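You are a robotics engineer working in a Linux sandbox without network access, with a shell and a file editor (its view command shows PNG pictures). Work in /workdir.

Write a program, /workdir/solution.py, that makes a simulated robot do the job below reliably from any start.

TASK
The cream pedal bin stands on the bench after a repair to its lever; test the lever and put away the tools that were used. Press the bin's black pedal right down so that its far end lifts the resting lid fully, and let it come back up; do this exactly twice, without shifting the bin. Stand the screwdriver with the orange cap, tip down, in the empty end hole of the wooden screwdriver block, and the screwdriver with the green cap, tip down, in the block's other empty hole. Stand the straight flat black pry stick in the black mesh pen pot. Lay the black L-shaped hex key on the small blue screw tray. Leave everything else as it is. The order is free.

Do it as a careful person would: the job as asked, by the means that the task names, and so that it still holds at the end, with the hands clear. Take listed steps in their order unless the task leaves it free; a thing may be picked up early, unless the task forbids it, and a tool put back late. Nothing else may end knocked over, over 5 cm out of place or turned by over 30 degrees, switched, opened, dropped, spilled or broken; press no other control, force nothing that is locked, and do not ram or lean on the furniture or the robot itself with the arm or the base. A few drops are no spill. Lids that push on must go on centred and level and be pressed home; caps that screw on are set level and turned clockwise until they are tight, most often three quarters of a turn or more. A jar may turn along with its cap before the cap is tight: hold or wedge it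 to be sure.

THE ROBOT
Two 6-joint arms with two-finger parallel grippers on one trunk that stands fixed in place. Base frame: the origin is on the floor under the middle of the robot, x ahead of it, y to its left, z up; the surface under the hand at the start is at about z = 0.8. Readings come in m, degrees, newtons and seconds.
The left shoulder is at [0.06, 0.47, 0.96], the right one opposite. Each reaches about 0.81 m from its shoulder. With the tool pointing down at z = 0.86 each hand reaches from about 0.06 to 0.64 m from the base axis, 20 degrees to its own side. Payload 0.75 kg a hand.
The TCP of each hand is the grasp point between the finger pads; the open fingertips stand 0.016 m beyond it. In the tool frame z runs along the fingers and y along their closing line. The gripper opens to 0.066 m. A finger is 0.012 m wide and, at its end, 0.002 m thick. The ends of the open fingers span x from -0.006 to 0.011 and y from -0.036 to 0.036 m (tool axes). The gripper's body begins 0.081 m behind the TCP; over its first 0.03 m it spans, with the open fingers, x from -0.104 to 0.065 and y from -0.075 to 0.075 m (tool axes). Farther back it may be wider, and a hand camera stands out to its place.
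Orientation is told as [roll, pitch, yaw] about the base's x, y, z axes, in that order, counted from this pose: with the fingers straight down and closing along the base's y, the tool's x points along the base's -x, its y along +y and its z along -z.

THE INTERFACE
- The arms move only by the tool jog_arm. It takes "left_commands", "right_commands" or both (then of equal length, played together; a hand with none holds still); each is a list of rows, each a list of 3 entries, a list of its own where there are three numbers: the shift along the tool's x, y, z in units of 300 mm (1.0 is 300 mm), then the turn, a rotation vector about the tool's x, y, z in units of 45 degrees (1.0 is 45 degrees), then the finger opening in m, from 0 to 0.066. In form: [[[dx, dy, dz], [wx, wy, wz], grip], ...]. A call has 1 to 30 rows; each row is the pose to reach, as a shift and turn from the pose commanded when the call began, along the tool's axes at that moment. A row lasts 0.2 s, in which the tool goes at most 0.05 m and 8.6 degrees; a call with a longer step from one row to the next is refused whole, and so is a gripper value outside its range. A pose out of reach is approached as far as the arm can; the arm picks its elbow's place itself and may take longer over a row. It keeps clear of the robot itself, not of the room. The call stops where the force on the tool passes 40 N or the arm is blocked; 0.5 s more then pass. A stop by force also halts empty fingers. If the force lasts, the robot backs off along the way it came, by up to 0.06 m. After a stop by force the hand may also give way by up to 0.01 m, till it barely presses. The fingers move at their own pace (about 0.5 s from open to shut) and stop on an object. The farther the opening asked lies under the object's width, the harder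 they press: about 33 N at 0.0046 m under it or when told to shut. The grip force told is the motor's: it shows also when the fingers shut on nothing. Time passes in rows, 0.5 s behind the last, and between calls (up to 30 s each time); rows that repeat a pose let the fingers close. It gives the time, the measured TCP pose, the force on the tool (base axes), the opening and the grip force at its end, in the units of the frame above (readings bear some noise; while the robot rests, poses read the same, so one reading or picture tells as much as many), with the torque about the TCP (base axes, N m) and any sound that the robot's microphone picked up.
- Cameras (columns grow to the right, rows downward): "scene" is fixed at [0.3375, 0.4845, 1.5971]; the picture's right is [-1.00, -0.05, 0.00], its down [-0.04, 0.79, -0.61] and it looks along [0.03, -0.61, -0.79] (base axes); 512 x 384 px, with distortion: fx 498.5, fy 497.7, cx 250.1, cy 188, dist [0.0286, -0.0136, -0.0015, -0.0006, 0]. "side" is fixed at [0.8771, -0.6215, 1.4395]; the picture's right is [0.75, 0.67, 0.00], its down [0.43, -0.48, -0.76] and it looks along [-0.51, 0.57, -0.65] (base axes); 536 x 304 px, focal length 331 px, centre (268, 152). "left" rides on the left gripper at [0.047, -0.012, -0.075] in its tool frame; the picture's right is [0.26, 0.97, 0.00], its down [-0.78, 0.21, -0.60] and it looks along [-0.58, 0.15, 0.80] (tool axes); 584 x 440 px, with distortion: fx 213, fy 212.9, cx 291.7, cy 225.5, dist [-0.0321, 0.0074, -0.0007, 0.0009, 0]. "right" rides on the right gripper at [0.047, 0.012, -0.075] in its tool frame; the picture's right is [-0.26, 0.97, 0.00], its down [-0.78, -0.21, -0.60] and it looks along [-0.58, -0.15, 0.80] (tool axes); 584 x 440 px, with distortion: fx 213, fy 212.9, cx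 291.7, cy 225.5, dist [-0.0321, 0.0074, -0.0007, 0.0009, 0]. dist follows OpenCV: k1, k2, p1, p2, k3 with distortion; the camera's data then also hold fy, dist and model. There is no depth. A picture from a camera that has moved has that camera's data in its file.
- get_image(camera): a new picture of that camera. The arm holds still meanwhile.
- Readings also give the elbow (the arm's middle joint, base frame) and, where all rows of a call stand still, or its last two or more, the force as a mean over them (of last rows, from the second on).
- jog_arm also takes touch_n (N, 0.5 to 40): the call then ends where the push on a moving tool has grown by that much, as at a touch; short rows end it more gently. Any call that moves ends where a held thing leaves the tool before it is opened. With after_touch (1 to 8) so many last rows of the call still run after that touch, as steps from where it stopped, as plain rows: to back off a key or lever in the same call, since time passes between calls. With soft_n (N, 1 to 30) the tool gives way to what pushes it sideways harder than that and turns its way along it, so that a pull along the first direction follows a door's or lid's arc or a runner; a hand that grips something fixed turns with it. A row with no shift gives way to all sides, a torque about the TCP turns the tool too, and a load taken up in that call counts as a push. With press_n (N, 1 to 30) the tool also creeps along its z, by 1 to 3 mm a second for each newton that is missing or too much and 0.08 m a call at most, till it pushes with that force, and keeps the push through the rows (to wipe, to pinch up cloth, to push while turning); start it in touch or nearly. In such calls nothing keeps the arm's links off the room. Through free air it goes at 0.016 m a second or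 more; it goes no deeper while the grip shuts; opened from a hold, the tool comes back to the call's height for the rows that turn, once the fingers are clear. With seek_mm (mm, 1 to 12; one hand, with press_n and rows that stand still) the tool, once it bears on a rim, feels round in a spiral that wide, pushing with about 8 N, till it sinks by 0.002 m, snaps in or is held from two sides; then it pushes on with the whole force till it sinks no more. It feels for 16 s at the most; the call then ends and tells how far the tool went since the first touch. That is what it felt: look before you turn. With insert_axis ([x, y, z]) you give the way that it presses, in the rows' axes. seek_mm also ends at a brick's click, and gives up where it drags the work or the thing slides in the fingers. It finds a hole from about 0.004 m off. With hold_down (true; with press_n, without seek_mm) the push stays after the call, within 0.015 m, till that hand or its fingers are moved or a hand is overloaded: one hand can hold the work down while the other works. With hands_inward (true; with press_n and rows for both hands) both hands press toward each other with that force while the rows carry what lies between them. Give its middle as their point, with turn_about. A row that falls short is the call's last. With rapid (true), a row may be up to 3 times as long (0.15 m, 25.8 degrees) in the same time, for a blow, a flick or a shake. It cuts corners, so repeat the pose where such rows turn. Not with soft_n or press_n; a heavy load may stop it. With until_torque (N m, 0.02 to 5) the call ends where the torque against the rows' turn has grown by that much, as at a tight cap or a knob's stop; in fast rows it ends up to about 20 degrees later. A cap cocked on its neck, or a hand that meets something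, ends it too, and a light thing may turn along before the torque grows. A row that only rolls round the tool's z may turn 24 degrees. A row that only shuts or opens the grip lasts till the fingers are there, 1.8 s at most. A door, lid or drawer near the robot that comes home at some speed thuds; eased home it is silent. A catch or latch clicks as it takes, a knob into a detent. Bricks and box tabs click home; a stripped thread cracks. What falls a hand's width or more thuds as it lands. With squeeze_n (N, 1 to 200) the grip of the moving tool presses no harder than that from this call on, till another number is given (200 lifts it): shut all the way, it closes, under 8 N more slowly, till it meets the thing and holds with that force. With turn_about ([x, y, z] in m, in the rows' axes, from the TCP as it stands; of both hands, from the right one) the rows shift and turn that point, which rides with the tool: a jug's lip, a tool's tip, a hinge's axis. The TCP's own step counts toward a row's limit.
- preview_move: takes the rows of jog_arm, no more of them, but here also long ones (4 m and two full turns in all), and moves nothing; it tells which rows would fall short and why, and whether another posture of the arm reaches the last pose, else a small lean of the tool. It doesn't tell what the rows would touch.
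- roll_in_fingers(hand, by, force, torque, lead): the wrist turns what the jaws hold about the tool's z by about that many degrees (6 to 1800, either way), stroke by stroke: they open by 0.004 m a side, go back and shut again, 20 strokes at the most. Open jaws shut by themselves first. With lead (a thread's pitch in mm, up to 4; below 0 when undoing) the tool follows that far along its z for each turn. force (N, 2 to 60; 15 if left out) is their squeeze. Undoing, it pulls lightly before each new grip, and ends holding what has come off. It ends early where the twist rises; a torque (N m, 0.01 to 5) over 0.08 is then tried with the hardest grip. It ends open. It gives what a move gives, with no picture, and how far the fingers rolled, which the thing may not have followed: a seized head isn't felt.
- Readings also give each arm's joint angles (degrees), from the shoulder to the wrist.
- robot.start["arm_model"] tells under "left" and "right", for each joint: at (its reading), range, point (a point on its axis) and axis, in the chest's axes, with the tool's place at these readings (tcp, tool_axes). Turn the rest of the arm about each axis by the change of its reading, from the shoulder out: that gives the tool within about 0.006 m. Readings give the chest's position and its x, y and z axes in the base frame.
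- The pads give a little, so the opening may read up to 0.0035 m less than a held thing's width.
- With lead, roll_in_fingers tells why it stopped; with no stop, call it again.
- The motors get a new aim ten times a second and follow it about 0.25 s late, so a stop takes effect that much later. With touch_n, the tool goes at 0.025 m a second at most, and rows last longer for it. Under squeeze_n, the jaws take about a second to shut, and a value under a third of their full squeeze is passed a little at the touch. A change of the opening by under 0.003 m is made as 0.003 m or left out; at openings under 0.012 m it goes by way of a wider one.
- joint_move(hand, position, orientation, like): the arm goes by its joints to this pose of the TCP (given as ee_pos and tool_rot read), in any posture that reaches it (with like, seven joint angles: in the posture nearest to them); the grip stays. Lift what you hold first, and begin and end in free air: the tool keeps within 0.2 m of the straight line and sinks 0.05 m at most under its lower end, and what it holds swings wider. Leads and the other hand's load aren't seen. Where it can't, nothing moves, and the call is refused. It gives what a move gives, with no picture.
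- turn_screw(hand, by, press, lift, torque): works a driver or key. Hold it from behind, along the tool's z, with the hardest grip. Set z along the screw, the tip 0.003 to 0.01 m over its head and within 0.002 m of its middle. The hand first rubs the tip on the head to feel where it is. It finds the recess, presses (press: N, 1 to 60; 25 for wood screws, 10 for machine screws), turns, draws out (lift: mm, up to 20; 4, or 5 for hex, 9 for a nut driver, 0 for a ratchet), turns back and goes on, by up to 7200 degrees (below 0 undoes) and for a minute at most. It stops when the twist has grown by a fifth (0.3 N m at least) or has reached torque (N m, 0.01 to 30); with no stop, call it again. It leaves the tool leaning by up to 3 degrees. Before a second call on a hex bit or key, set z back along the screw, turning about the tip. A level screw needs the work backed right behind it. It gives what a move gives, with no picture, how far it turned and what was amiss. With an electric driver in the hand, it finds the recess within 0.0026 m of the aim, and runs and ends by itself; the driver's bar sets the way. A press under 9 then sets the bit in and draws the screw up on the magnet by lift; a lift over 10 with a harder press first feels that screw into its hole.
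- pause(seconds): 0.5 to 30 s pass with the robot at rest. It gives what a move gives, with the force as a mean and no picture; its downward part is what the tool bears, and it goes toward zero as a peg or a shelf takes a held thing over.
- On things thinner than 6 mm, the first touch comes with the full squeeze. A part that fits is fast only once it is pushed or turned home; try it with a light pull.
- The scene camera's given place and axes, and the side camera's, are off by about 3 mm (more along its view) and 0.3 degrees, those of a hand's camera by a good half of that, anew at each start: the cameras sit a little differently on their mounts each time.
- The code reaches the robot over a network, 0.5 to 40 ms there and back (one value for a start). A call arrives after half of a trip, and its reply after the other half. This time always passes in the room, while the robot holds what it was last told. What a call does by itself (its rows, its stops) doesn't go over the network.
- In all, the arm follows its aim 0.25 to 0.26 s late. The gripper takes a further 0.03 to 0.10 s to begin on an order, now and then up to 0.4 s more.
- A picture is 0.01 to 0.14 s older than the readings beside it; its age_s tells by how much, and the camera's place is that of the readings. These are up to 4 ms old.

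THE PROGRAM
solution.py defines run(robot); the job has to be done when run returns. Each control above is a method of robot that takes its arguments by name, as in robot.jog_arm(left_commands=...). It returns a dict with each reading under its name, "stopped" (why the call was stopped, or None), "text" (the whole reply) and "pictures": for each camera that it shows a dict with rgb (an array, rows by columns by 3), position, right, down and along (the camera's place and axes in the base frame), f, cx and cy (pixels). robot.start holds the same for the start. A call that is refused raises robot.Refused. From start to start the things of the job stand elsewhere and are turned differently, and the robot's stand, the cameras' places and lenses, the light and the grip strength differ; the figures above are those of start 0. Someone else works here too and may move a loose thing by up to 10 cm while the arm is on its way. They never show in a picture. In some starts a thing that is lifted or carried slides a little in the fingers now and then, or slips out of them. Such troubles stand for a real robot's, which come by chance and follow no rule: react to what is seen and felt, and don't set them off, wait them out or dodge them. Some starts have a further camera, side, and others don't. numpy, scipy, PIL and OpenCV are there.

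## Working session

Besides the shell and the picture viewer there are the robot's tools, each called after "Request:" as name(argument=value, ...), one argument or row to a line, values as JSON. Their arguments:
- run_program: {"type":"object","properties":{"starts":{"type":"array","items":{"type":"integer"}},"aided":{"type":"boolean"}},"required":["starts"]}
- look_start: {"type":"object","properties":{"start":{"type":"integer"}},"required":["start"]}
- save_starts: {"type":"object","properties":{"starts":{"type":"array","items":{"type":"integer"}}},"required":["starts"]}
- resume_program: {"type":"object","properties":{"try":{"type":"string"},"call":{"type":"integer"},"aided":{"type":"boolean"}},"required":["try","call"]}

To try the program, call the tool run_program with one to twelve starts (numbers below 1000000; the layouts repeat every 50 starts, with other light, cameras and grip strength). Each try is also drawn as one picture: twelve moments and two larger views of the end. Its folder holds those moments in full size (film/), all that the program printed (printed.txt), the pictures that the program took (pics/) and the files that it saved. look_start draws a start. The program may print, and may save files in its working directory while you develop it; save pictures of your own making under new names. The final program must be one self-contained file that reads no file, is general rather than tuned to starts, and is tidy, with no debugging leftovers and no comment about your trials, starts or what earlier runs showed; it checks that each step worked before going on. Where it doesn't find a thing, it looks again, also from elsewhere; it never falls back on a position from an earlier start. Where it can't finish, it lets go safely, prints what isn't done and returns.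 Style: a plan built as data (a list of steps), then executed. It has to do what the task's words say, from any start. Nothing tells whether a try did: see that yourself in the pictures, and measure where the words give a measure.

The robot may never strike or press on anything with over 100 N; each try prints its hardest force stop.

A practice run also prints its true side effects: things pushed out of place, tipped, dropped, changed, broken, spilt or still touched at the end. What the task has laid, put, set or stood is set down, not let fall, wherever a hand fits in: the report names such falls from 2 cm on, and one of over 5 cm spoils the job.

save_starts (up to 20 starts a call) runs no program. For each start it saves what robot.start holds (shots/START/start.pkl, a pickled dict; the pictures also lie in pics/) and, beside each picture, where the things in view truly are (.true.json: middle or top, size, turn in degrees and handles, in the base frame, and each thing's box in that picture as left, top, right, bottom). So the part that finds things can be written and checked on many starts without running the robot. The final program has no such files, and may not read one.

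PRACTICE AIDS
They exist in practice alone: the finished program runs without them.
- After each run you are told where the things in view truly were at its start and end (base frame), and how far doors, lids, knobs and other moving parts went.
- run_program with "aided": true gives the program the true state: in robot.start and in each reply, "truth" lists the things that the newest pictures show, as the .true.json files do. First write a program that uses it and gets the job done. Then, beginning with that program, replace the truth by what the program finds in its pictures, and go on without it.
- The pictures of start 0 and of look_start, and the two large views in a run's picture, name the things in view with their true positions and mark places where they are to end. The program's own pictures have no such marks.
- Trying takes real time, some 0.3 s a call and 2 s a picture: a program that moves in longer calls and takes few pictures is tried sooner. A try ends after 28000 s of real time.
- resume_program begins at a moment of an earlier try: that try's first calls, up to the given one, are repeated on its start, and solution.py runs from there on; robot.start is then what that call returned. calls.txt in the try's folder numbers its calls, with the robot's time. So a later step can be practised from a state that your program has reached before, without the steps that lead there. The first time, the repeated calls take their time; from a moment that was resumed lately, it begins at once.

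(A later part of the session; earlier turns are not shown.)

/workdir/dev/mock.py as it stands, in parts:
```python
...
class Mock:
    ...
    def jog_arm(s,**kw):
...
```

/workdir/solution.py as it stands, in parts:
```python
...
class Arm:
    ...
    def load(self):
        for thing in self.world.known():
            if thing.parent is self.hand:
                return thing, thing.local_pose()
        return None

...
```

View /workdir/runs/011_start112/film.png

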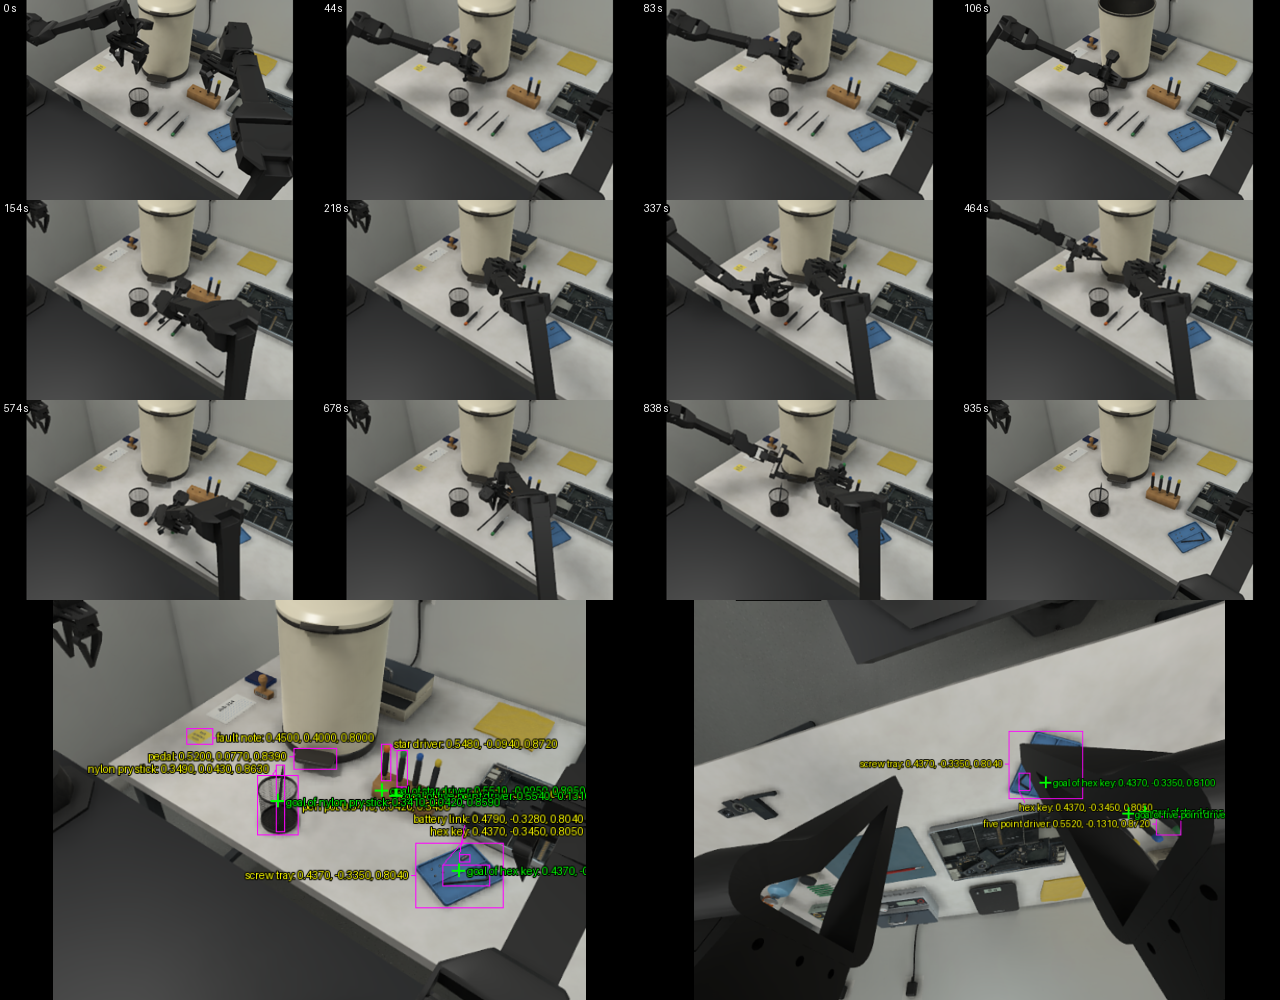

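```bash
cd /workdir; for r in 106 115 108; do echo "=== $r"; awk '/miss \[/{buf=$0"\n"; next} /      (low|stir)/{buf=buf $0 "\n"; if($1=="stir")st=1; next} /rest \[/{if(st){printf "%s%s\n", buf,$0}; st=0; buf=""}' runs/011_start$r/printed.txt | head -110; done
```

```text
=== 106
   miss [  0.1   0.3 -49.3]
      low [ 0.3  0.  -3.9] trail -0.9 [2.9 3.3 4.8]
      low [-0.3 -0.9 -7. ] trail -1.0 [3.3 2.2 4.3]
      low [ -0.9  -1.  -11.6] trail -2.6 [-0.9 -2.2  4.4]
      low [ -0.2  -0.5 -13.9] trail -1.9 [0.6 0.3 4.6]
      low [  0.   -0.6 -16. ] trail -1.0 [2.7 2.8 3.9]
      low [ -0.2  -0.6 -19.2] trail -1.2 [3.1 3.  4.9]
      low [ -0.3  -0.5 -22.1] trail -1.1 [3.3 3.6 5.4]
      low [ -0.2  -1.1 -25.2] trail -1.2 [3.1 2.1 4.9]
      low [ -0.5  -1.3 -29.4] trail -2.4 [-1.  -1.   4.2]
      low [ -0.7  -1.1 -32.4] trail -2.4 [ 0.7 -1.   4.3]
      low [ -0.4  -1.  -35.1] trail -2.1 [-0.2 -0.8  4.7]
      low [ -0.4  -1.3 -38.4] trail -2.4 [ 0.  -1.1  5.3]
      low [ -0.2  -0.9 -40.2] trail -1.2 [3.  2.4 4.1]
      low [  0.3  -0.9 -40.3] trail 1.7 [-2.9 -4.1  6.7]
      stir [ 1.4  0.2 -0.2] [-10.9 -11.7  11.2]
      stir [ 1.2  0.3 -0.2] [-1.5 -7.3  8.4]
      stir [ 1.5  0.4 -0.2] [4.1 7.5 7.2]
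      stir [ 0.3 -0.1 -7. ] [-10.6 -13.6   9.2]
      low [ 0.2  0.3 -0.1] trail 2.9 [-11.  -13.8   9.1]
      low [ 1.   0.8 -0. ] trail 6.0 [-7.6 -8.9  9.9]
      low [ 2.3  1.4 -0.1] trail 8.9 [-2.5 -3.6 10.3]
   rest [-0.2  0.3 -0.7] first 9.0
=== 115
   miss [ -0.3  -0.1 -48. ]
      low [ 0.1  0.3 -6. ] trail -3.0 [-5.3  3.2  3.4]
      low [ 0.9  0.7 -6.8] trail -0.8 [-1.4  1.6  4.1]
      low [ 1.4  0.7 -8.7] trail 0.3 [ 3.9 -1.1  5.1]
      low [  1.5   0.7 -11.3] trail 0.7 [ 4.3 -0.2  5.1]
      low [  0.4   0.7 -14.4] trail 0.6 [ 3.8 -0.8  4.9]
      low [  0.5   0.4 -15.7] trail 2.3 [ 3.7 -0.6  6.3]
      low [ -0.5   0.9 -19.8] trail 1.2 [ 3.8 -1.3  5.1]
      low [ -1.    1.2 -24. ] trail 0.0 [-9.6  5.   3.8]
      low [ -1.3   0.9 -28.2] trail -1.2 [-7.1  3.8  4.7]
      low [ -0.4   0.7 -30.9] trail -0.9 [-5.6  3.   3.4]
      low [  1.4  -0.1 -31.8] trail 1.2 [ 2.8 -0.5  5.4]
      low [  0.7   0.9 -37.4] trail -1.4 [-10.8   5.1   3. ]
      low [  0.6   1.1 -39. ] trail -0.0 [-5.9  2.6  3.5]
      low [  1.    0.2 -39.4] trail 2.6 [-2.2  2.9  4.9]
      stir [ 2.8 -2.  -0.5] [-20.1   9.    7.3]
      stir [ 2.5 -2.4 -0.6] [18.4 -8.4  5.4]
      stir [ 2.1 -2.  -0.5] [-16.5  10.5   6.5]
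      stir [ 2.1 -1.5 -0.5] [-1.4 -2.5  5.9]
      stir [ 2.2 -1.6 -0.5] [19.6 -7.9  5.7]
      stir [ 3.1 -2.1 -0.6] [-19.2   9.9   7.2]
      stir [ 1.6 -1.  -0.6] [19.  -9.2  6. ]
      stir [ 1.8 -1.6 -0.6] [-5.   5.5  6.4]
      stir [ 1.5 -1.3 -0.5] [-20.2   7.4   5.7]
      stir [ 1.2 -0.6 -0.9] [19.6 -8.4  5.4]
      stir [ 3.7 -2.9 -0.7] [-19.3   9.5   6.2]
      stir [ 3.7 -2.  -0.6] [ 17.4 -11.4   5.1]
   rest [-4.7  1.5 -8. ] first 8.6
   miss [ -0.1  -0.2 -49.4]
      low [-0.5 -0.4 -1.1] trail 1.9 [ 2.7 -1.5  5.6]
      low [-2.3  0.1 -5.5] trail 0.5 [ 4.9 -2.3  5.8]
      low [-2.2 -0.3 -8.5] trail 0.5 [-2.9  1.8  3.7]
      low [ -1.3  -0.5 -10.6] trail 1.4 [1.4 0.3 6.1]
      low [ -1.   -0.4 -13.8] trail 1.2 [ 3.3 -1.   5.7]
      low [ -0.9  -0.3 -17. ] trail 1.0 [ 4.  -0.5  4.5]
      low [ -0.6  -0.2 -19.8] trail 1.2 [ 3.3 -1.   5.6]
      low [ -1.3   0.4 -23.5] trail 0.5 [ 4.8 -1.4  4.6]
      low [ -1.5   0.8 -25.4] trail 1.6 [-4.7  1.1  4. ]
      low [ -1.5   0.8 -28.6] trail 1.4 [ 0.7 -0.6  4.7]
      low [ -1.1   0.9 -30.9] trail 2.1 [ 2.4 -1.3  5.3]
      low [ -0.9   0.9 -33.3] trail 2.7 [ 3.1 -1.5  5. ]
      low [ -1.4   1.6 -37.5] trail 1.5 [ 4.4 -1.8  4.8]
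      low [ -1.5   1.4 -41.4] trail 0.6 [-2.6  1.4  4.5]
      low [ -1.2   0.7 -41.9] trail 3.1 [-11.4   6.9   6. ]
      low [ -0.    0.1 -41.9] trail 6.1 [ 2.6 -1.6  7. ]
      stir [ 0.9  0.7 -6.8] [-19.6   8.9   4.6]
      low [ 0.7 -0.4  0.1] trail 3.1 [-6.1  3.6  5.6]
      low [ 1.5 -1.5 -0.2] trail 5.8 [ 3.2 -0.6  7.6]
      low [ 2.3 -2.4 -0.5] trail 8.5 [11.1 -4.   8.1]
   rest [-1.2  0.8 -0.4] first 7.5
   miss [ -0.4  -0.1 -49. ]
      low [-0.6  1.1 -4.6] trail -1.6 [-2.8  3.4  4.4]
      low [-0.3  0.7 -6.3] trail -0.3 [-0.3  0.3  5.7]
      low [  0.7   1.1 -10.3] trail -1.3 [0.8 0.2 5.4]
      low [  0.7   1.4 -13.9] trail -1.9 [-0.4  1.5  5.1]
      low [  1.    1.  -15.2] trail -0.2 [ 2.5 -1.3  5. ]
      low [  1.4   1.6 -18.1] trail -0.1 [ 2.5 -1.1  5.9]
      low [  1.    1.7 -21. ] trail -0.0 [ 3.1 -2.2  4. ]
      low [  0.8   2.  -25.2] trail -1.2 [-0.2  2.2  5.4]
      low [  1.3   1.8 -28.7] trail -1.7 [ 1.6 -0.6  4.5]
      low [  1.2   1.9 -31.9] trail -1.9 [ 0.5 -1.5  5.7]
      low [  1.3   2.1 -35.1] trail -2.1 [0.8 0.5 4.7]
      low [  1.7   2.2 -36.9] trail -0.9 [ 2.2 -1.6  4.5]
      low [  1.3   2.8 -40.6] trail -1.6 [-0.5  1.4  5.1]
      low [  1.5   2.8 -40.6] trail 1.4 [-2.4  3.5  6.2]
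      low [  1.9   2.6 -40.7] trail 4.3 [-3.3  3.7  7.7]
      stir [ 1.3 -0.7 -0.3] [-11.5  10.6   9.5]
      stir [ 2.3 -1.1 -0.3] [10.7 -8.8  5.6]
      stir [ 2.1 -0.7 -0.3] [-11.   10.    7.4]
      stir [ 2.7 -0.6 -0.3] [ 0.9 -5.   5.8]
      stir [ 2.4 -0.3 -0.3] [ 14.3 -10.6   4.9]
      stir [ 2.7 -0.4 -0.4] [-13.5  10.6   9.1]
      stir [ 2.2 -0.1 -0.5] [ 12.9 -12.9   4.8]
      stir [ 0.4  0.1 -0.6] [-8.6 12.   9.1]
      stir [ 2.   0.1 -0.7] [-13.8  10.    9.7]
      stir [ 1.6  0.2 -0.7] [ 13.  -11.2   5.1]
      stir [ 2.9 -0.7 -0.9] [-12.5  11.9   8.6]
      stir [ 3.8 -0.7 -0.8] [ 11.4 -13.4   3.6]
   rest [-2.8 -1.9 -7.9] first 8.3
=== 108
   miss [  0.3  -0.3 -49.1]
      low [-0.6 -0.  -2.4] trail 0.6 [2.9 2.3 4.3]
      low [-1.3  0.1 -6.1] trail -0.1 [2.9 2.9 5. ]
      low [-0.5  0.2 -9.2] trail -0.2 [1.9 2.6 4.1]
      low [ -0.8  -0.1 -12.8] trail -0.8 [2.  2.9 4.2]
      low [ -0.2   0.2 -15.4] trail -0.4 [2.9 2.5 5. ]
      low [ -0.6   0.1 -18.3] trail -0.3 [0.6 0.6 4.1]
      low [ -0.3   0.2 -20.7] trail 0.3 [0.3 1.4 3.1]
      low [ -0.2   0.1 -23.6] trail 0.4 [2.6 3.5 4.9]
      low [ -0.3   0.2 -27.6] trail -0.6 [1.4 1.8 4.7]
      low [  0.    0.2 -30.3] trail -0.3 [1.4 1.3 3.9]
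      low [ -0.4   0.1 -32.9] trail 0.1 [1.9 2.8 5.4]
      low [ -0.3   0.4 -36.4] trail -0.4 [2.6 3.2 4.1]
      low [ -0.2   0.3 -39. ] trail 0.0 [2.5 2.9 4. ]
      low [  0.3   0.8 -41.1] trail 0.9 [1.1 3.5 5.7]
      low [  0.9   0.9 -41.2] trail 3.8 [1.9 2.4 6.5]
      low [  1.4   0.7 -41.2] trail 6.8 [2.4 6.3 9.2]
      stir [ 0.1 -0.  -0. ] [-5.8 -3.3  8.4]
      stir [ 0.   0.2 -0.1] [5.7 4.7 9.4]
      stir [ 0.6  0.1 -0.1] [ 8.6 13.3  9.3]
      stir [1.  0.8 0.3] [-12.7 -15.7   7.3]
      stir [1.1 0.9 0.3] [12.2 15.7  8.8]
      stir [1.  0.5 0.3] [-11.2  -8.6   8.3]
      stir [0.6 0.7 0.2] [ -9.  -14.1   6.9]
      stir [1.1 0.5 0.2] [11.4 15.6  8.4]
      stir [2.2 1.9 0.1] [-13.6 -14.1   8.1]
      stir [2.2 2.  0.1] [13.3 12.7  7.3]
      stir [2.2 2.  0.1] [ 5.6 12.1  7.7]
      stir [1.7 2.  0. ] [-10.2 -15.3   8.5]
   rest [-1.8 -1.8 -7.5] first 7.9
   miss [  0.5  -0.3 -47.9]
      low [-0.4  0.7 -3.2] trail -0.2 [0.4 2.2 4.8]
      low [-1.   0.6 -5.8] trail 0.2 [2.7 2.9 3.9]
      low [-1.3  0.4 -9. ] trail -0.0 [2.3 3.3 4.1]
      low [ -1.3   0.4 -11.5] trail 0.5 [2.4 2.7 4.3]
      low [ -1.    1.2 -14.1] trail 0.9 [1.4 2.3 6. ]
      low [ -1.2   1.  -18.3] trail -0.3 [3.3 3.9 4.1]
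      low [ -1.2   1.2 -21. ] trail 0.0 [0.6 1.6 3.7]
      low [ -0.8   1.5 -24. ] trail 0.0 [1.8 2.2 4.1]
      low [ -0.7   1.3 -27.5] trail -0.5 [-0.5  2.7  4.7]
      low [ -0.4   1.5 -30.5] trail -0.5 [2.2 3.8 4.3]
      low [ -0.4   1.3 -32.8] trail 0.2 [1.5 2.2 4.2]
      low [ -0.6   1.1 -35.1] trail 0.9 [1.6 4.5 5. ]
      low [ -0.7   0.8 -38.2] trail 0.8 [2.1 4.3 4.4]
      low [ -0.3   1.  -40.1] trail 1.9 [0.  0.8 5.3]
      low [  0.3   1.1 -40.2] trail 4.8 [1.8 3.  6.8]
      low [  1.1   1.1 -40.3] trail 7.7 [3.3 6.1 8. ]
      stir [ 0.1  0.  -0.1] [-12.5 -11.9   9. ]
      stir [ 0.1  0.1 -0.1] [ 0.8 -2.4  8.2]
      stir [ 0.7 -0.1 -0.2] [ 7.7 13.4  8.4]
      stir [ 1.2  1.1 -0.1] [-11.7 -15.2   8. ]
      stir [ 1.2  0.9 -0. ] [13.7 15.1  6.1]
      stir [ 0.8  0.4 -0.1] [-9.6 -6.5  7.8]
      stir [ 0.3  0.5 -0.1] [-11.7 -15.6   6.4]
      stir [ 0.6  0.5 -0.1] [11.5 16.   7.1]
      stir [ 2.1  1.9 -0.3] [-13.4 -14.7   8.2]
      stir [ 2.3  2.3 -0.3] [13.3 12.   7.6]
      stir [ 2.1  2.  -0.3] [ 5.7 12.9  9.3]
      stir [ 1.8  1.6 -0.3] [-11.  -15.7   8.3]
   rest [-1.8 -3.1 -6.1] first 7.6
   miss [  0.7  -0.2 -47.6]
      low [-0.8  0.1 -3.2] trail -0.2 [-1.  -0.4  4.4]
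      low [-1.1  0.8 -7.1] trail -1.1 [0.5 0.8 4.7]
      low [-1.   0.9 -9.4] trail -0.4 [1.3 1.6 4.4]
      low [ -1.1   0.7 -12.1] trail -0.1 [0.6 1.2 4.7]
      low [ -0.8   1.2 -14.6] trail 0.4 [2.8 3.  4.9]
      low [ -1.    1.1 -17.7] trail 0.3 [2.  4.1 4.7]
      low [ -1.3   0.7 -20.9] trail 0.1 [3.  2.9 5.1]
      low [ -1.    1.1 -24.3] trail -0.3 [1.3 2.1 4.8]
      low [ -0.9   1.2 -27.1] trail -0.1 [1.3 2.  3.1]
      low [ -1.5   0.6 -30.6] trail -0.6 [0.1 0.9 5.4]
      low [ -0.9   1.4 -32.6] trail 0.4 [1.9 2.5 5. ]
      low [ -0.7   1.5 -35.6] trail 0.4 [2.1 2.9 5.8]
      low [ -1.    0.9 -39.5] trail -0.5 [1.  2.1 4.3]
      low [ -0.1   1.4 -40.4] trail 1.6 [2.5 3.3 5.9]
      low [  0.3   1.4 -40.5] trail 4.5 [-5.4 -7.1  6.1]
      stir [ 1.2  0.4 -0.1] [-12.5 -13.6   8. ]
      stir [1.2 0.5 0.1] [-2.6 -5.1  6.6]
      stir [ 2.   0.2 -0.1] [ 8.1 13.2  9.2]
      stir [ 2.7  1.1 -0.1] [-13.1 -15.1   7.6]
      stir [ 2.5  0.6 -0.1] [13.9 14.6  8.1]
      stir [ 2.4  0.4 -0. ] [-9.7 -8.1  7.7]
      stir [ 2.2  0.7 -0.2] [-11.2 -15.4   7. ]
      stir [ 2.2  0.9 -0.2] [12.2 14.6  7.8]
      stir [3.3 2.  0.2] [-13.4 -14.3   8.2]
      stir [3.5 2.1 0.1] [13.5 12.9  7.4]
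      stir [ 3.2  1.8 -0. ] [ 7.9 13.7  8.6]
      stir [3.  1.8 0. ] [-11.6 -15.7   8.6]
   rest [-1.7 -3.3 -7.9] first 7.1
   miss [  0.1  -0.2 -49.2]
      low [ 0.   0.7 -3. ] trail 0.0 [1.5 2.5 4.8]
      low [-0.3  0.3 -6.4] trail -0.4 [1.7 2.7 5.7]
      low [-0.   1.1 -9.9] trail -0.9 [2.  3.2 5.8]
      low [ -0.1   0.8 -13.8] trail -1.8 [2.6 3.6 5. ]
      low [  0.    1.  -15.8] trail -0.8 [2.5 3.3 4. ]
      low [  0.    0.8 -18.2] trail -0.2 [2.9 2.8 5.7]
      low [ -0.1   1.  -21.1] trail -0.1 [2.  2.9 4.6]
      low [  0.1   1.4 -24.5] trail -0.5 [1.2 2.4 5.5]
      low [ -0.4   0.9 -27.3] trail -0.3 [0.6 0.1 5. ]
      low [  0.2   1.4 -30.9] trail -0.9 [2.1 3.1 4.3]
      low [ -0.4   0.7 -34.4] trail -1.4 [ 0.1 -0.9  3.6]
      low [ -0.3   0.9 -37.6] trail -1.6 [2.3 3.8 5. ]
      low [ -0.3   1.3 -40.1] trail -1.1 [1.9 2.5 4.2]
      low [ -0.    1.7 -41.5] trail 0.5 [2.1 2.1 5.3]
      low [  0.8   1.7 -41.6] trail 3.4 [3.  5.3 6.8]
      stir [ 2.  -0.3 -0.1] [-12.  -13.5   7.2]
      stir [ 2.3 -0.  -0.1] [4.  1.2 8.1]
      stir [ 2.5 -0.4 -0.2] [ 9.4 14.2  7.2]
      stir [ 2.5  0.2 -0.5] [-12.2 -15.1   6.8]
      stir [ 1.9 -0.5 -0.6] [12.4 13.9  7.5]
```

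```bash
cd /workdir; grep -n -B14 -A3 "STOP" runs/011_start112/printed.txt | cut -c1-200 | head -40; sed -n 118,140p runs/011_start112/calls.txt | cut -c1-200
```

```text
68-   [95] left bloc 0.3/0.9/0 bin 0.4/0.9/0
69-== lay the hex key on the screw tray
70-   grasp cost 0.02 right [ 0.  0. -1.] [ 1. -0.  0.] [ 0.008 -0.     0.014]
71-   [99] right scre 0.5/0.9/4 oran 0.8/0.7/1 gree 0.8/1.0/2 pen  0.2/1.0/0 bin 0.2/0.8/1 pry  1.0/1.0/0 hex  0.9/1.0/1
72-   [101] right scre 0.2/0.2/2!! oran 0.7/0.8/2!! oran 0.7/0.8/2 gree 0.8/1.0/0 pry  1.0/1.0/0 hex  0.9/1.0/0
73-      settle [-1.9  0.2 -0.6] [-0.22 -0.23 -0.44 -0.25  0.21  0.26]
74-      settle [-1.1  0.5 -0.2] [-0.5  -0.34 -0.36 -0.19 -0.04 -0.17]
75-      low [-0.8  1.  -2.4] trail 0.6 [3.5 0.8 7.9]
76-      low [-0.6  1.3 -5.7] trail 0.3 [3.1 1.4 7.7]
77-      low [-1.   1.2 -8.9] trail 0.1 [2.9 2.4 8. ]
78-      low [ -1.2   1.4 -11.7] trail 0.3 [3.1 0.9 8.4]
79-      low [ -1.4   1.4 -14.7] trail 0.3 [3.  2.2 8.4]
80-      low [ -1.7   0.8 -17.3] trail 0.7 [ 4.   2.4 11. ]
81-      low [ -1.6   0.7 -17.3] trail 3.7 [-3.8 -3.3 21.8]
82:   STOP clock: 147.2
83-left_ee_pos: [0.2537, 0.4686, 1.0992]
84-left_tool_rot: [-1.7, 1.4, 1.7]
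85-left_ft_force: [3.9, -1.0, 4.6]
118 156.6 s jog_arm
119 156.6 s get_image
120 158.6 s jog_arm
121 159.6 s jog_arm
122 161.3 s jog_arm
123 162.4 s jog_arm
124 164.1 s jog_arm
125 164.8 s jog_arm
126 165.5 s jog_arm
127 166.3 s jog_arm
128 167.0 s jog_arm
129 167.7 s jog_arm
130 168.4 s jog_arm
131 169.1 s jog_arm
132 169.8 s jog_arm
133 171.5 s jog_arm
134 173.3 s jog_arm
135 173.3 s get_image
136 178.3 s jog_arm
137 180.2 s jog_arm
138 180.2 s get_image
139 183.7 s jog_arm
140 183.7 s get_image
```

```bash
cd /workdir; cp solution.py /workdir/dev/solution_v3.py; cat > dev/snags.py <<'EOF'
import sys,pickle,numpy as np
for r in sys.argv[1:]:
    log=pickle.load(open(f'/workdir/runs/{r}/log.pkl','rb'))
    L=open(f'/workdir/runs/{r}/printed.txt').read().splitlines()
    last=None
    for i,l in enumerate(L):
        if l.startswith('   ['): 
            k=int(l.split(']')[0][4:]); side=l.split()[1]
            if L[i+1].startswith('   miss'): last=k; n=0
        if l.startswith('      low') and last: n+=1
        if l.startswith('      stir') and L[i-1].startswith('      low'):
            print(r,side,'look',last,'stalled at call',last+n,'eased',last+n+1, log[last+n+1][2][side+'_ee_pos'], log[last+n+1][2]['clock'])
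EOF
cd dev; python snags.py 011_start106 011_start108 011_start112 011_start115; sed -n 1,5p ../runs/011_start108/calls.txt; sed -n 160,185p ../runs/011_start108/calls.txt
```

```text
011_start106 right look 195 stalled at call 209 eased 210 [0.5433, -0.0777, 0.8967] 270.6
011_start108 right look 171 stalled at call 187 eased 188 [0.5477, -0.127, 0.9118] 240.9
011_start108 right look 220 stalled at call 236 eased 237 [0.5489, -0.1258, 0.912] 298.3
011_start108 right look 267 stalled at call 282 eased 283 [0.5528, -0.1263, 0.9167] 351.9
011_start108 right look 345 stalled at call 360 eased 361 [0.5521, -0.1261, 0.9209] 461.3
011_start112 right look 161 stalled at call 176 eased 177 [0.5524, -0.1197, 0.9225] 233.1
011_start112 right look 209 stalled at call 224 eased 225 [0.5524, -0.1193, 0.9224] 289.8
011_start112 right look 269 stalled at call 284 eased 285 [0.5559, -0.1184, 0.9221] 374.3
011_start112 right look 645 stalled at call 660 eased 661 [0.5456, -0.1195, 0.9173] 865.7
011_start115 left look 198 stalled at call 212 eased 213 [0.6043, 0.078, 0.9187] 268.9
011_start115 left look 245 stalled at call 261 eased 262 [0.6036, 0.079, 0.9179] 324.6
011_start115 left look 303 stalled at call 318 eased 319 [0.5916, 0.0966, 0.9041] 390.3
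1 7.6 s jog_arm
2 9.2 s jog_arm
3 9.2 s get_image
4 11.7 s jog_arm
5 11.7 s get_image
160 204.3 s jog_arm
161 204.4 s get_image
162 210.8 s jog_arm
163 213.3 s jog_arm
164 213.3 s get_image
165 219.5 s jog_arm
166 222.1 s jog_arm
167 223.2 s jog_arm
168 225.3 s jog_arm
169 226.4 s jog_arm
170 228.4 s jog_arm
171 228.4 s get_image
172 229.3 s jog_arm
173 230.0 s jog_arm
174 230.8 s jog_arm
175 231.5 s jog_arm
176 232.2 s jog_arm
177 232.9 s jog_arm
178 233.7 s jog_arm
179 234.4 s jog_arm
180 235.1 s jog_arm
181 235.8 s jog_arm
182 236.6 s jog_arm
183 237.3 s jog_arm
184 238.0 s jog_arm
185 238.8 s jog_arm
```

```bash
cd /workdir; cat > solution.py <<'EOF'
import numpy as np
from scipy.spatial.transform import Rotation
def run(robot):
    np.set_printoptions(suppress=True, linewidth=200, precision=1)
    s=robot.start
    side=min(("left","right"),key=lambda h:s[h+"_gripper_width"])
    R=Rotation.from_euler("xyz",s[side+"_tool_rot"],degrees=True).as_matrix()@np.diag([-1,1,-1])
    p0=np.array(s[side+"_ee_pos"])
    row=[[0,0,0],[0,0,0],0.0]
    o=robot.jog_arm(**{side+"_commands":[row]*3},press_n=4,seek_mm=5,insert_axis=(R.T@[0,0,-1.]).tolist())
    print((np.array(o[side+"_ee_pos"])-p0)*1000, o["clock"]-s["clock"], o[side+"_ft_force"], o["stopped"])
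    print(o["text"][-900:])
    o=robot.jog_arm(**{side+"_commands":[row]*3})
    print((np.array(o[side+"_ee_pos"])-p0)*1000, o[side+"_ft_force"])
EOF
```

```text
(no output)
```

Request:
resume_program(
  try="011_start108",
  call=188,
)

```text
start 108: the program ran to its end; ended at 248 s after 2 calls; force stops 0; side effects: five point driver is still touched; picture: runs/012_start108/film.png
truly, at the start (base frame, m): star driver middle [0.353, -0.03, 0.807], turned -90.0 degrees; orange driver's hole top [0.56, -0.096, 0.805], turned -90.0 degrees; five point driver middle [0.373, -0.15, 0.807], turned -90.0 degrees; green driver's hole top [0.56, -0.132, 0.805], turned -90.0 degrees; nylon pry stick middle [0.274, 0.07, 0.802], turned 110.0 degrees; pen pot middle [0.374, 0.097, 0.849], turned -19.0 degrees; hex key middle [0.338, -0.191, 0.802], turned -1.0 degrees; screw tray middle [0.362, -0.412, 0.804], turned 111.0 degrees; pedal middle [0.519, 0.079, 0.839], turned to -0.0 degrees (shut 0.0, open 6.0); cross driver middle [0.561, -0.168, 0.872], turned -90.0 degrees; flat driver middle [0.561, -0.204, 0.872], turned -90.0 degrees; battery link middle [0.327, -0.389, 0.804], turned 119.0 degrees; driver block middle [0.56, -0.15, 0.821], turned -90.0 degrees; pedal bin lid middle [0.659, 0.13, 1.163], turned to -0.0 degrees (shut 0.0, open 94.0); pedal bin middle [0.66, 0.13, 0.972], turned -70.0 degrees
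truly, at the end (base frame, m): star driver middle [0.353, -0.03, 0.807], turned -90.0 degrees; orange driver's hole top [0.556, -0.098, 0.805], turned -89.0 degrees; five point driver middle [0.556, -0.135, 0.872], turned 79.0 degrees; green driver's hole top [0.557, -0.134, 0.805], turned -89.0 degrees; nylon pry stick middle [0.274, 0.07, 0.802], turned 110.0 degrees; pen pot middle [0.374, 0.097, 0.849], turned -19.0 degrees; hex key middle [0.333, -0.263, 0.802], turned 18.0 degrees; screw tray middle [0.362, -0.412, 0.804], turned 111.0 degrees; pedal middle [0.52, 0.081, 0.839], turned to -0.0 degrees (shut 0.0, open 6.0); cross driver middle [0.557, -0.17, 0.872], turned -89.0 degrees; flat driver middle [0.56, -0.206, 0.872], turned -89.0 degrees; driver block middle [0.557, -0.152, 0.821], turned -89.0 degrees; port board middle [0.732, -0.292, 0.817], turned -90.0 degrees; pedal bin middle [0.661, 0.131, 0.972], turned -70.0 degrees; laptop middle [0.663, -0.45, 0.813], turned -90.0 degrees; battery link middle [0.327, -0.389, 0.804], turned 119.0 degrees
truly, parts that move: pedal turns from 0 (shut) to 6 (open) degrees: -0 at the start, -0 to 6.5 on the way, -0 at the end; pedal bin lid turns from 0 (shut) to 94 (open) degrees: -0 at the start, -0 to 13.6 on the way, -0 at the end; laptop lid turns from 0 (shut) to 125 (open) degrees: -0 at the start, -0 to -0 on the way, -0 at the end; glue drying box power key slides from 0 (shut) to 2 (open) mm: -0 at the start, -0 to -0 on the way, -0 at the end
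[-4.1 -4.4 -7. ] 6.299999999999983 [-3.8, -6.1, -0.4] stopped in row 3 (right hand): it sank and bears again, or is held from two sides; the commanded pose is now the measured one
4, -0.04]
left_moment: [-0.02, 0.31, -0.01]
left_gripper_width: 0.0661
left_grip_force: 0.1
left_joint angles: [0.0, -28.8, 0.0, 108.7, -1.3, 101.8, -0.4]
left_elbow: [-0.0319, 0.4698, 1.252]
right_ee_pos: [0.5436, -0.1312, 0.9051]
right_tool_rot: [-5.4, 59.7, 155.1]
right_ft_force: [-3.8, -6.1, -0.4]
right_mean force: [2.04, 4.08, 8.18]
right_moment: [0.21, 0.12, 0.27]
right_gripper_width: 0.0128
right_grip_force: 33.1
right_joint angles: [50.9, 41.3, 0.0, 76.7, -69.7, 59.9, -70.0]
right_elbow: [0.2128, -0.2819, 1.1459]
right joints allow a turn about the tool's z of: [240.0, -100.0]
the right tool went since the first touch: [-0.0038, -0.0043, -0.007]
chest position: [-0.0002, 0.0001, 0.9599]
chest axes: [[1.0, 0.0, 0.0001], [0.0, 1.0, 0.0], [-0.0001, 0.0, 1.0]]
stopped in row 3 (right hand): it sank and bears again, or is held from two sides; the commanded pose is now the measured one
[-4.1 -4.4 -7. ] [-3.2, -4.7, -0.3]
```

```bash
cd /workdir; sed -i 's/    print(o\["text"\]\[-900:\])//' solution.py
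```

```text
(no output)
```

Request:
resume_program(
  try="011_start112",
  call=177,
)

```text
start 112: the program ran to its end; ended at 241 s after 2 calls; force stops 1, the hardest at 46 N; side effects: five point driver is still touched; picture: runs/013_start112/film.png
truly, at the start (base frame, m): star driver middle [0.352, -0.03, 0.807], turned -90.0 degrees; orange driver's hole top [0.56, -0.096, 0.805], turned -90.0 degrees; five point driver middle [0.372, -0.15, 0.807], turned -90.0 degrees; green driver's hole top [0.56, -0.132, 0.805], turned -90.0 degrees; nylon pry stick middle [0.366, -0.093, 0.802], turned -6.0 degrees; pen pot middle [0.341, 0.042, 0.849], turned -161.0 degrees; hex key middle [0.272, -0.332, 0.802], turned -96.0 degrees; screw tray middle [0.44, -0.332, 0.804], turned -27.0 degrees; pedal middle [0.519, 0.079, 0.839], turned to -0.0 degrees (shut 0.0, open 6.0); flat driver middle [0.561, -0.204, 0.872], turned -90.0 degrees; cross driver middle [0.561, -0.168, 0.872], turned -90.0 degrees; battery link middle [0.481, -0.326, 0.804], turned -19.0 degrees; driver block middle [0.56, -0.15, 0.821], turned -90.0 degrees; pedal bin lid middle [0.659, 0.13, 1.163], turned to -0.0 degrees (shut 0.0, open 94.0); laptop middle [0.663, -0.45, 0.813], turned -90.0 degrees; pedal bin middle [0.66, 0.13, 0.972], turned -70.0 degrees
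truly, at the end (base frame, m): star driver middle [0.352, -0.03, 0.807], turned -90.0 degrees; orange driver's hole top [0.555, -0.096, 0.805], turned -88.0 degrees; five point driver middle [0.556, -0.131, 0.872], turned 65.0 degrees; green driver's hole top [0.556, -0.132, 0.805], turned -88.0 degrees; nylon pry stick middle [0.366, -0.093, 0.802], turned -6.0 degrees; pen pot middle [0.341, 0.042, 0.849], turned -161.0 degrees; hex key middle [0.272, -0.332, 0.802], turned -96.0 degrees; screw tray middle [0.44, -0.332, 0.804], turned -27.0 degrees; pedal middle [0.52, 0.077, 0.839], turned to -0.0 degrees (shut 0.0, open 6.0); cross driver middle [0.559, -0.168, 0.872], turned -89.0 degrees; flat driver middle [0.56, -0.204, 0.872], turned -88.0 degrees; driver block middle [0.557, -0.15, 0.821], turned -88.0 degrees; battery link middle [0.481, -0.326, 0.804], turned -19.0 degrees; port board middle [0.732, -0.292, 0.817], turned -90.0 degrees; pedal bin middle [0.661, 0.13, 0.972], turned -70.0 degrees; laptop middle [0.663, -0.45, 0.813], turned -90.0 degrees
truly, parts that move: pedal turns from 0 (shut) to 6 (open) degrees: -0 at the start, -0 to 6.5 on the way, -0 at the end; pedal bin lid turns from 0 (shut) to 94 (open) degrees: -0 at the start, -0 to 19.9 on the way, -0 at the end; laptop lid turns from 0 (shut) to 125 (open) degrees: -0 at the start, -0 to -0 on the way, -0 at the end
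[-4.5 -1.6 -7.1] 6.800000000000011 [0.4, 0.2, -0.6] stopped in row 3 (right hand): it sank and bears again, or is held from two sides; the commanded pose is now the measured one
[-4.5 -1.6 -7.1] [-0.3, -0.5, -1.0]
```

Request:
resume_program(
  try="011_start115",
  call=213,
)

```text
start 115: the program ran to its end; ended at 281 s after 2 calls; force stops 0; side effects: five point driver is still touched; picture: runs/014_start115/film.png
truly, at the start (base frame, m): star driver middle [0.403, 0.17, 0.807], turned -90.0 degrees; orange driver's hole top [0.61, 0.104, 0.805], turned -90.0 degrees; five point driver middle [0.423, 0.05, 0.807], turned -90.0 degrees; green driver's hole top [0.61, 0.068, 0.805], turned -90.0 degrees; nylon pry stick middle [0.398, 0.102, 0.802], turned 174.0 degrees; pen pot middle [0.435, 0.291, 0.849], turned -61.0 degrees; hex key middle [0.356, -0.09, 0.802], turned 52.0 degrees; screw tray middle [0.435, -0.265, 0.804], turned 41.0 degrees; pedal middle [0.569, 0.279, 0.839], turned to -0.0 degrees (shut 0.0, open 6.0); battery link middle [0.445, -0.225, 0.804], turned 49.0 degrees; pedal bin lid middle [0.709, 0.33, 1.163], turned to -0.0 degrees (shut 0.0, open 94.0); cross driver middle [0.611, 0.032, 0.872], turned -90.0 degrees; flat driver middle [0.611, -0.004, 0.872], turned -90.0 degrees; driver block middle [0.61, 0.05, 0.821], turned -90.0 degrees; pedal bin middle [0.71, 0.33, 0.972], turned -70.0 degrees
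truly, at the end (base frame, m): star driver middle [0.403, 0.17, 0.807], turned -90.0 degrees; orange driver's hole top [0.608, 0.103, 0.805], turned -89.0 degrees; five point driver middle [0.607, 0.068, 0.872], turned 30.0 degrees; green driver's hole top [0.609, 0.067, 0.805], turned -89.0 degrees; nylon pry stick middle [0.398, 0.102, 0.802], turned 174.0 degrees; pen pot middle [0.435, 0.291, 0.849], turned -61.0 degrees; hex key middle [0.448, -0.274, 0.805], turned 20.0 degrees; screw tray middle [0.436, -0.269, 0.804], turned 41.0 degrees; pedal middle [0.569, 0.279, 0.839], turned to -0.0 degrees (shut 0.0, open 6.0); cross driver middle [0.612, 0.03, 0.872], turned -89.0 degrees; flat driver middle [0.613, -0.005, 0.872], turned -89.0 degrees; driver block middle [0.609, 0.049, 0.821], turned -89.0 degrees; port board middle [0.782, -0.092, 0.817], turned -90.0 degrees; pedal bin middle [0.71, 0.33, 0.972], turned -70.0 degrees; laptop middle [0.713, -0.25, 0.813], turned -90.0 degrees; battery link middle [0.446, -0.228, 0.804], turned 49.0 degrees
truly, parts that move: pedal turns from 0 (shut) to 6 (open) degrees: -0 at the start, -0 to 6.5 on the way, -0 at the end; pedal bin lid turns from 0 (shut) to 94 (open) degrees: -0 at the start, -0 to 12.9 on the way, -0 at the end; laptop lid turns from 0 (shut) to 125 (open) degrees: -0 at the start, -0 to -0 on the way, -0 at the end
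[-5.9  0.8 -8.9] 10.900000000000034 [-9.7, 5.2, -0.9] stopped in row 3 (left hand): it sank and bears again, or is held from two sides; the commanded pose is now the measured one
[-5.9  0.8 -8.8] [-8.4, 3.1, 0.0]
```

Request:
resume_program(
  try="011_start115",
  call=319,
)

```text
start 115: the program ran to its end; ended at 407 s after 2 calls; force stops 0; side effects: star driver is still touched; picture: runs/015_start115/film.png
truly, at the start (base frame, m): star driver middle [0.403, 0.17, 0.807], turned -90.0 degrees; orange driver's hole top [0.61, 0.104, 0.805], turned -90.0 degrees; five point driver middle [0.423, 0.05, 0.807], turned -90.0 degrees; green driver's hole top [0.61, 0.068, 0.805], turned -90.0 degrees; nylon pry stick middle [0.398, 0.102, 0.802], turned 174.0 degrees; pen pot middle [0.435, 0.291, 0.849], turned -61.0 degrees; hex key middle [0.356, -0.09, 0.802], turned 52.0 degrees; screw tray middle [0.435, -0.265, 0.804], turned 41.0 degrees; pedal middle [0.569, 0.279, 0.839], turned to -0.0 degrees (shut 0.0, open 6.0); battery link middle [0.445, -0.225, 0.804], turned 49.0 degrees; pedal bin lid middle [0.709, 0.33, 1.163], turned to -0.0 degrees (shut 0.0, open 94.0); cross driver middle [0.611, 0.032, 0.872], turned -90.0 degrees; flat driver middle [0.611, -0.004, 0.872], turned -90.0 degrees; driver block middle [0.61, 0.05, 0.821], turned -90.0 degrees; pedal bin middle [0.71, 0.33, 0.972], turned -70.0 degrees
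truly, at the end (base frame, m): star driver middle [0.61, 0.099, 0.872], turned 75.0 degrees; orange driver's hole top [0.607, 0.1, 0.805], turned -88.0 degrees; five point driver middle [0.606, 0.067, 0.872], turned 29.0 degrees; green driver's hole top [0.608, 0.064, 0.805], turned -88.0 degrees; nylon pry stick middle [0.398, 0.102, 0.802], turned 174.0 degrees; pen pot middle [0.435, 0.291, 0.849], turned -61.0 degrees; hex key middle [0.448, -0.274, 0.805], turned 20.0 degrees; screw tray middle [0.436, -0.269, 0.804], turned 41.0 degrees; pedal middle [0.569, 0.279, 0.839], turned to -0.0 degrees (shut 0.0, open 6.0); cross driver middle [0.611, 0.03, 0.872], turned -88.0 degrees; driver block middle [0.609, 0.046, 0.821], turned -88.0 degrees; flat driver middle [0.613, -0.006, 0.872], turned -88.0 degrees; pedal bin middle [0.71, 0.33, 0.972], turned -70.0 degrees; port board middle [0.782, -0.092, 0.817], turned -90.0 degrees; pedal bin lid middle [0.709, 0.33, 1.163], turned to -0.0 degrees (shut 0.0, open 94.0); laptop middle [0.713, -0.25, 0.813], turned -90.0 degrees
truly, parts that move: pedal turns from 0 (shut) to 6 (open) degrees: -0 at the start, -0 to -0 on the way, -0 at the end; pedal bin lid turns from 0 (shut) to 94 (open) degrees: -0 at the start, -0 to -0 on the way, -0 at the end; laptop lid turns from 0 (shut) to 125 (open) degrees: -0 at the start, -0 to -0 on the way, -0 at the end
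[-2.1 -7.2 -9.8] 15.699999999999989 [-2.5, 3.8, -0.3] stopped in row 3 (left hand): it sank and bears again, or is held from two sides; the commanded pose is now the measured one
[-2.1 -7.2 -9.7] [-2.1, 1.8, 0.2]
```

Request:
resume_program(
  try="011_start108",
  call=283,
)

```text
start 108: the program ran to its end; ended at 364 s after 2 calls; force stops 0; side effects: five point driver is still touched; picture: runs/016_start108/film.png
truly, at the start (base frame, m): star driver middle [0.353, -0.03, 0.807], turned -90.0 degrees; orange driver's hole top [0.56, -0.096, 0.805], turned -90.0 degrees; five point driver middle [0.373, -0.15, 0.807], turned -90.0 degrees; green driver's hole top [0.56, -0.132, 0.805], turned -90.0 degrees; nylon pry stick middle [0.274, 0.07, 0.802], turned 110.0 degrees; pen pot middle [0.374, 0.097, 0.849], turned -19.0 degrees; hex key middle [0.338, -0.191, 0.802], turned -1.0 degrees; screw tray middle [0.362, -0.412, 0.804], turned 111.0 degrees; pedal middle [0.519, 0.079, 0.839], turned to -0.0 degrees (shut 0.0, open 6.0); cross driver middle [0.561, -0.168, 0.872], turned -90.0 degrees; flat driver middle [0.561, -0.204, 0.872], turned -90.0 degrees; battery link middle [0.327, -0.389, 0.804], turned 119.0 degrees; driver block middle [0.56, -0.15, 0.821], turned -90.0 degrees; pedal bin lid middle [0.659, 0.13, 1.163], turned to -0.0 degrees (shut 0.0, open 94.0); pedal bin middle [0.66, 0.13, 0.972], turned -70.0 degrees
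truly, at the end (base frame, m): star driver middle [0.353, -0.03, 0.807], turned -90.0 degrees; orange driver's hole top [0.561, -0.097, 0.805], turned -90.0 degrees; five point driver middle [0.56, -0.133, 0.872], turned 80.0 degrees; green driver's hole top [0.561, -0.133, 0.805], turned -90.0 degrees; nylon pry stick middle [0.274, 0.07, 0.802], turned 110.0 degrees; pen pot middle [0.374, 0.097, 0.849], turned -19.0 degrees; hex key middle [0.333, -0.263, 0.802], turned 18.0 degrees; screw tray middle [0.362, -0.412, 0.804], turned 111.0 degrees; pedal middle [0.52, 0.081, 0.839], turned to -0.0 degrees (shut 0.0, open 6.0); cross driver middle [0.564, -0.171, 0.872], turned -90.0 degrees; flat driver middle [0.565, -0.205, 0.872], turned -90.0 degrees; driver block middle [0.561, -0.151, 0.821], turned -90.0 degrees; port board middle [0.732, -0.292, 0.817], turned -90.0 degrees; pedal bin middle [0.661, 0.131, 0.972], turned -70.0 degrees; laptop middle [0.663, -0.45, 0.813], turned -90.0 degrees; laptop lid middle [0.661, -0.45, 0.802], turned to -0.0 degrees (shut 0.0, open 125.0)
truly, parts that move: pedal turns from 0 (shut) to 6 (open) degrees: -0 at the start, -0 to -0 on the way, -0 at the end; pedal bin lid turns from 0 (shut) to 94 (open) degrees: -0 at the start, -0 to -0 on the way, -0 at the end; laptop lid turns from 0 (shut) to 125 (open) degrees: -0 at the start, -0 to -0 on the way, -0 at the end
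[-5.  -4.  -7.5] 10.5 [-4.3, -5.4, -0.9] stopped in row 3 (right hand): it sank and bears again, or is held from two sides; the commanded pose is now the measured one
[-5.  -3.9 -7.5] [-3.9, -5.7, -1.1]
```

```bash
cd /workdir; cp dev/solution_v3.py solution.py; python - <<'EOF'
import glob,cv2,numpy as np
rows=[]
for r in (106,108,112,115):
    fs=sorted(glob.glob(f'runs/011_start{r}/pics/*_scene.png')); gs=sorted(glob.glob(f'runs/011_start{r}/pics/*_side.png'))
    print(r,[f[-13:] for f in fs],[f[-12:] for f in gs])
    ims=[cv2.resize(cv2.imread(f),(400,300)) for f in (fs[2],fs[4])]+([cv2.resize(cv2.imread(gs[k]),(530,300)) for k in (2,)] if gs else [np.zeros((300,530,3),np.uint8)])
    rows.append(np.hstack(ims))
cv2.imwrite('dev/s0.png',np.vstack(rows))
EOF
```

```text
106 ['000_scene.png', '030_scene.png', '056_scene.png', '073_scene.png', '099_scene.png'] ['000_side.png', '031_side.png', '057_side.png', '074_side.png', '100_side.png']
108 ['000_scene.png', '031_scene.png', '061_scene.png', '082_scene.png', '113_scene.png'] ['000_side.png', '032_side.png', '062_side.png', '083_side.png', '114_side.png']
112 ['000_scene.png', '030_scene.png', '057_scene.png', '077_scene.png', '105_scene.png'] ['000_side.png', '031_side.png', '058_side.png', '078_side.png', '106_side.png']
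115 ['000_scene.png', '035_scene.png', '062_scene.png', '084_scene.png', '109_scene.png'] ['000_side.png', '036_side.png', '063_side.png', '085_side.png', '110_side.png']
```

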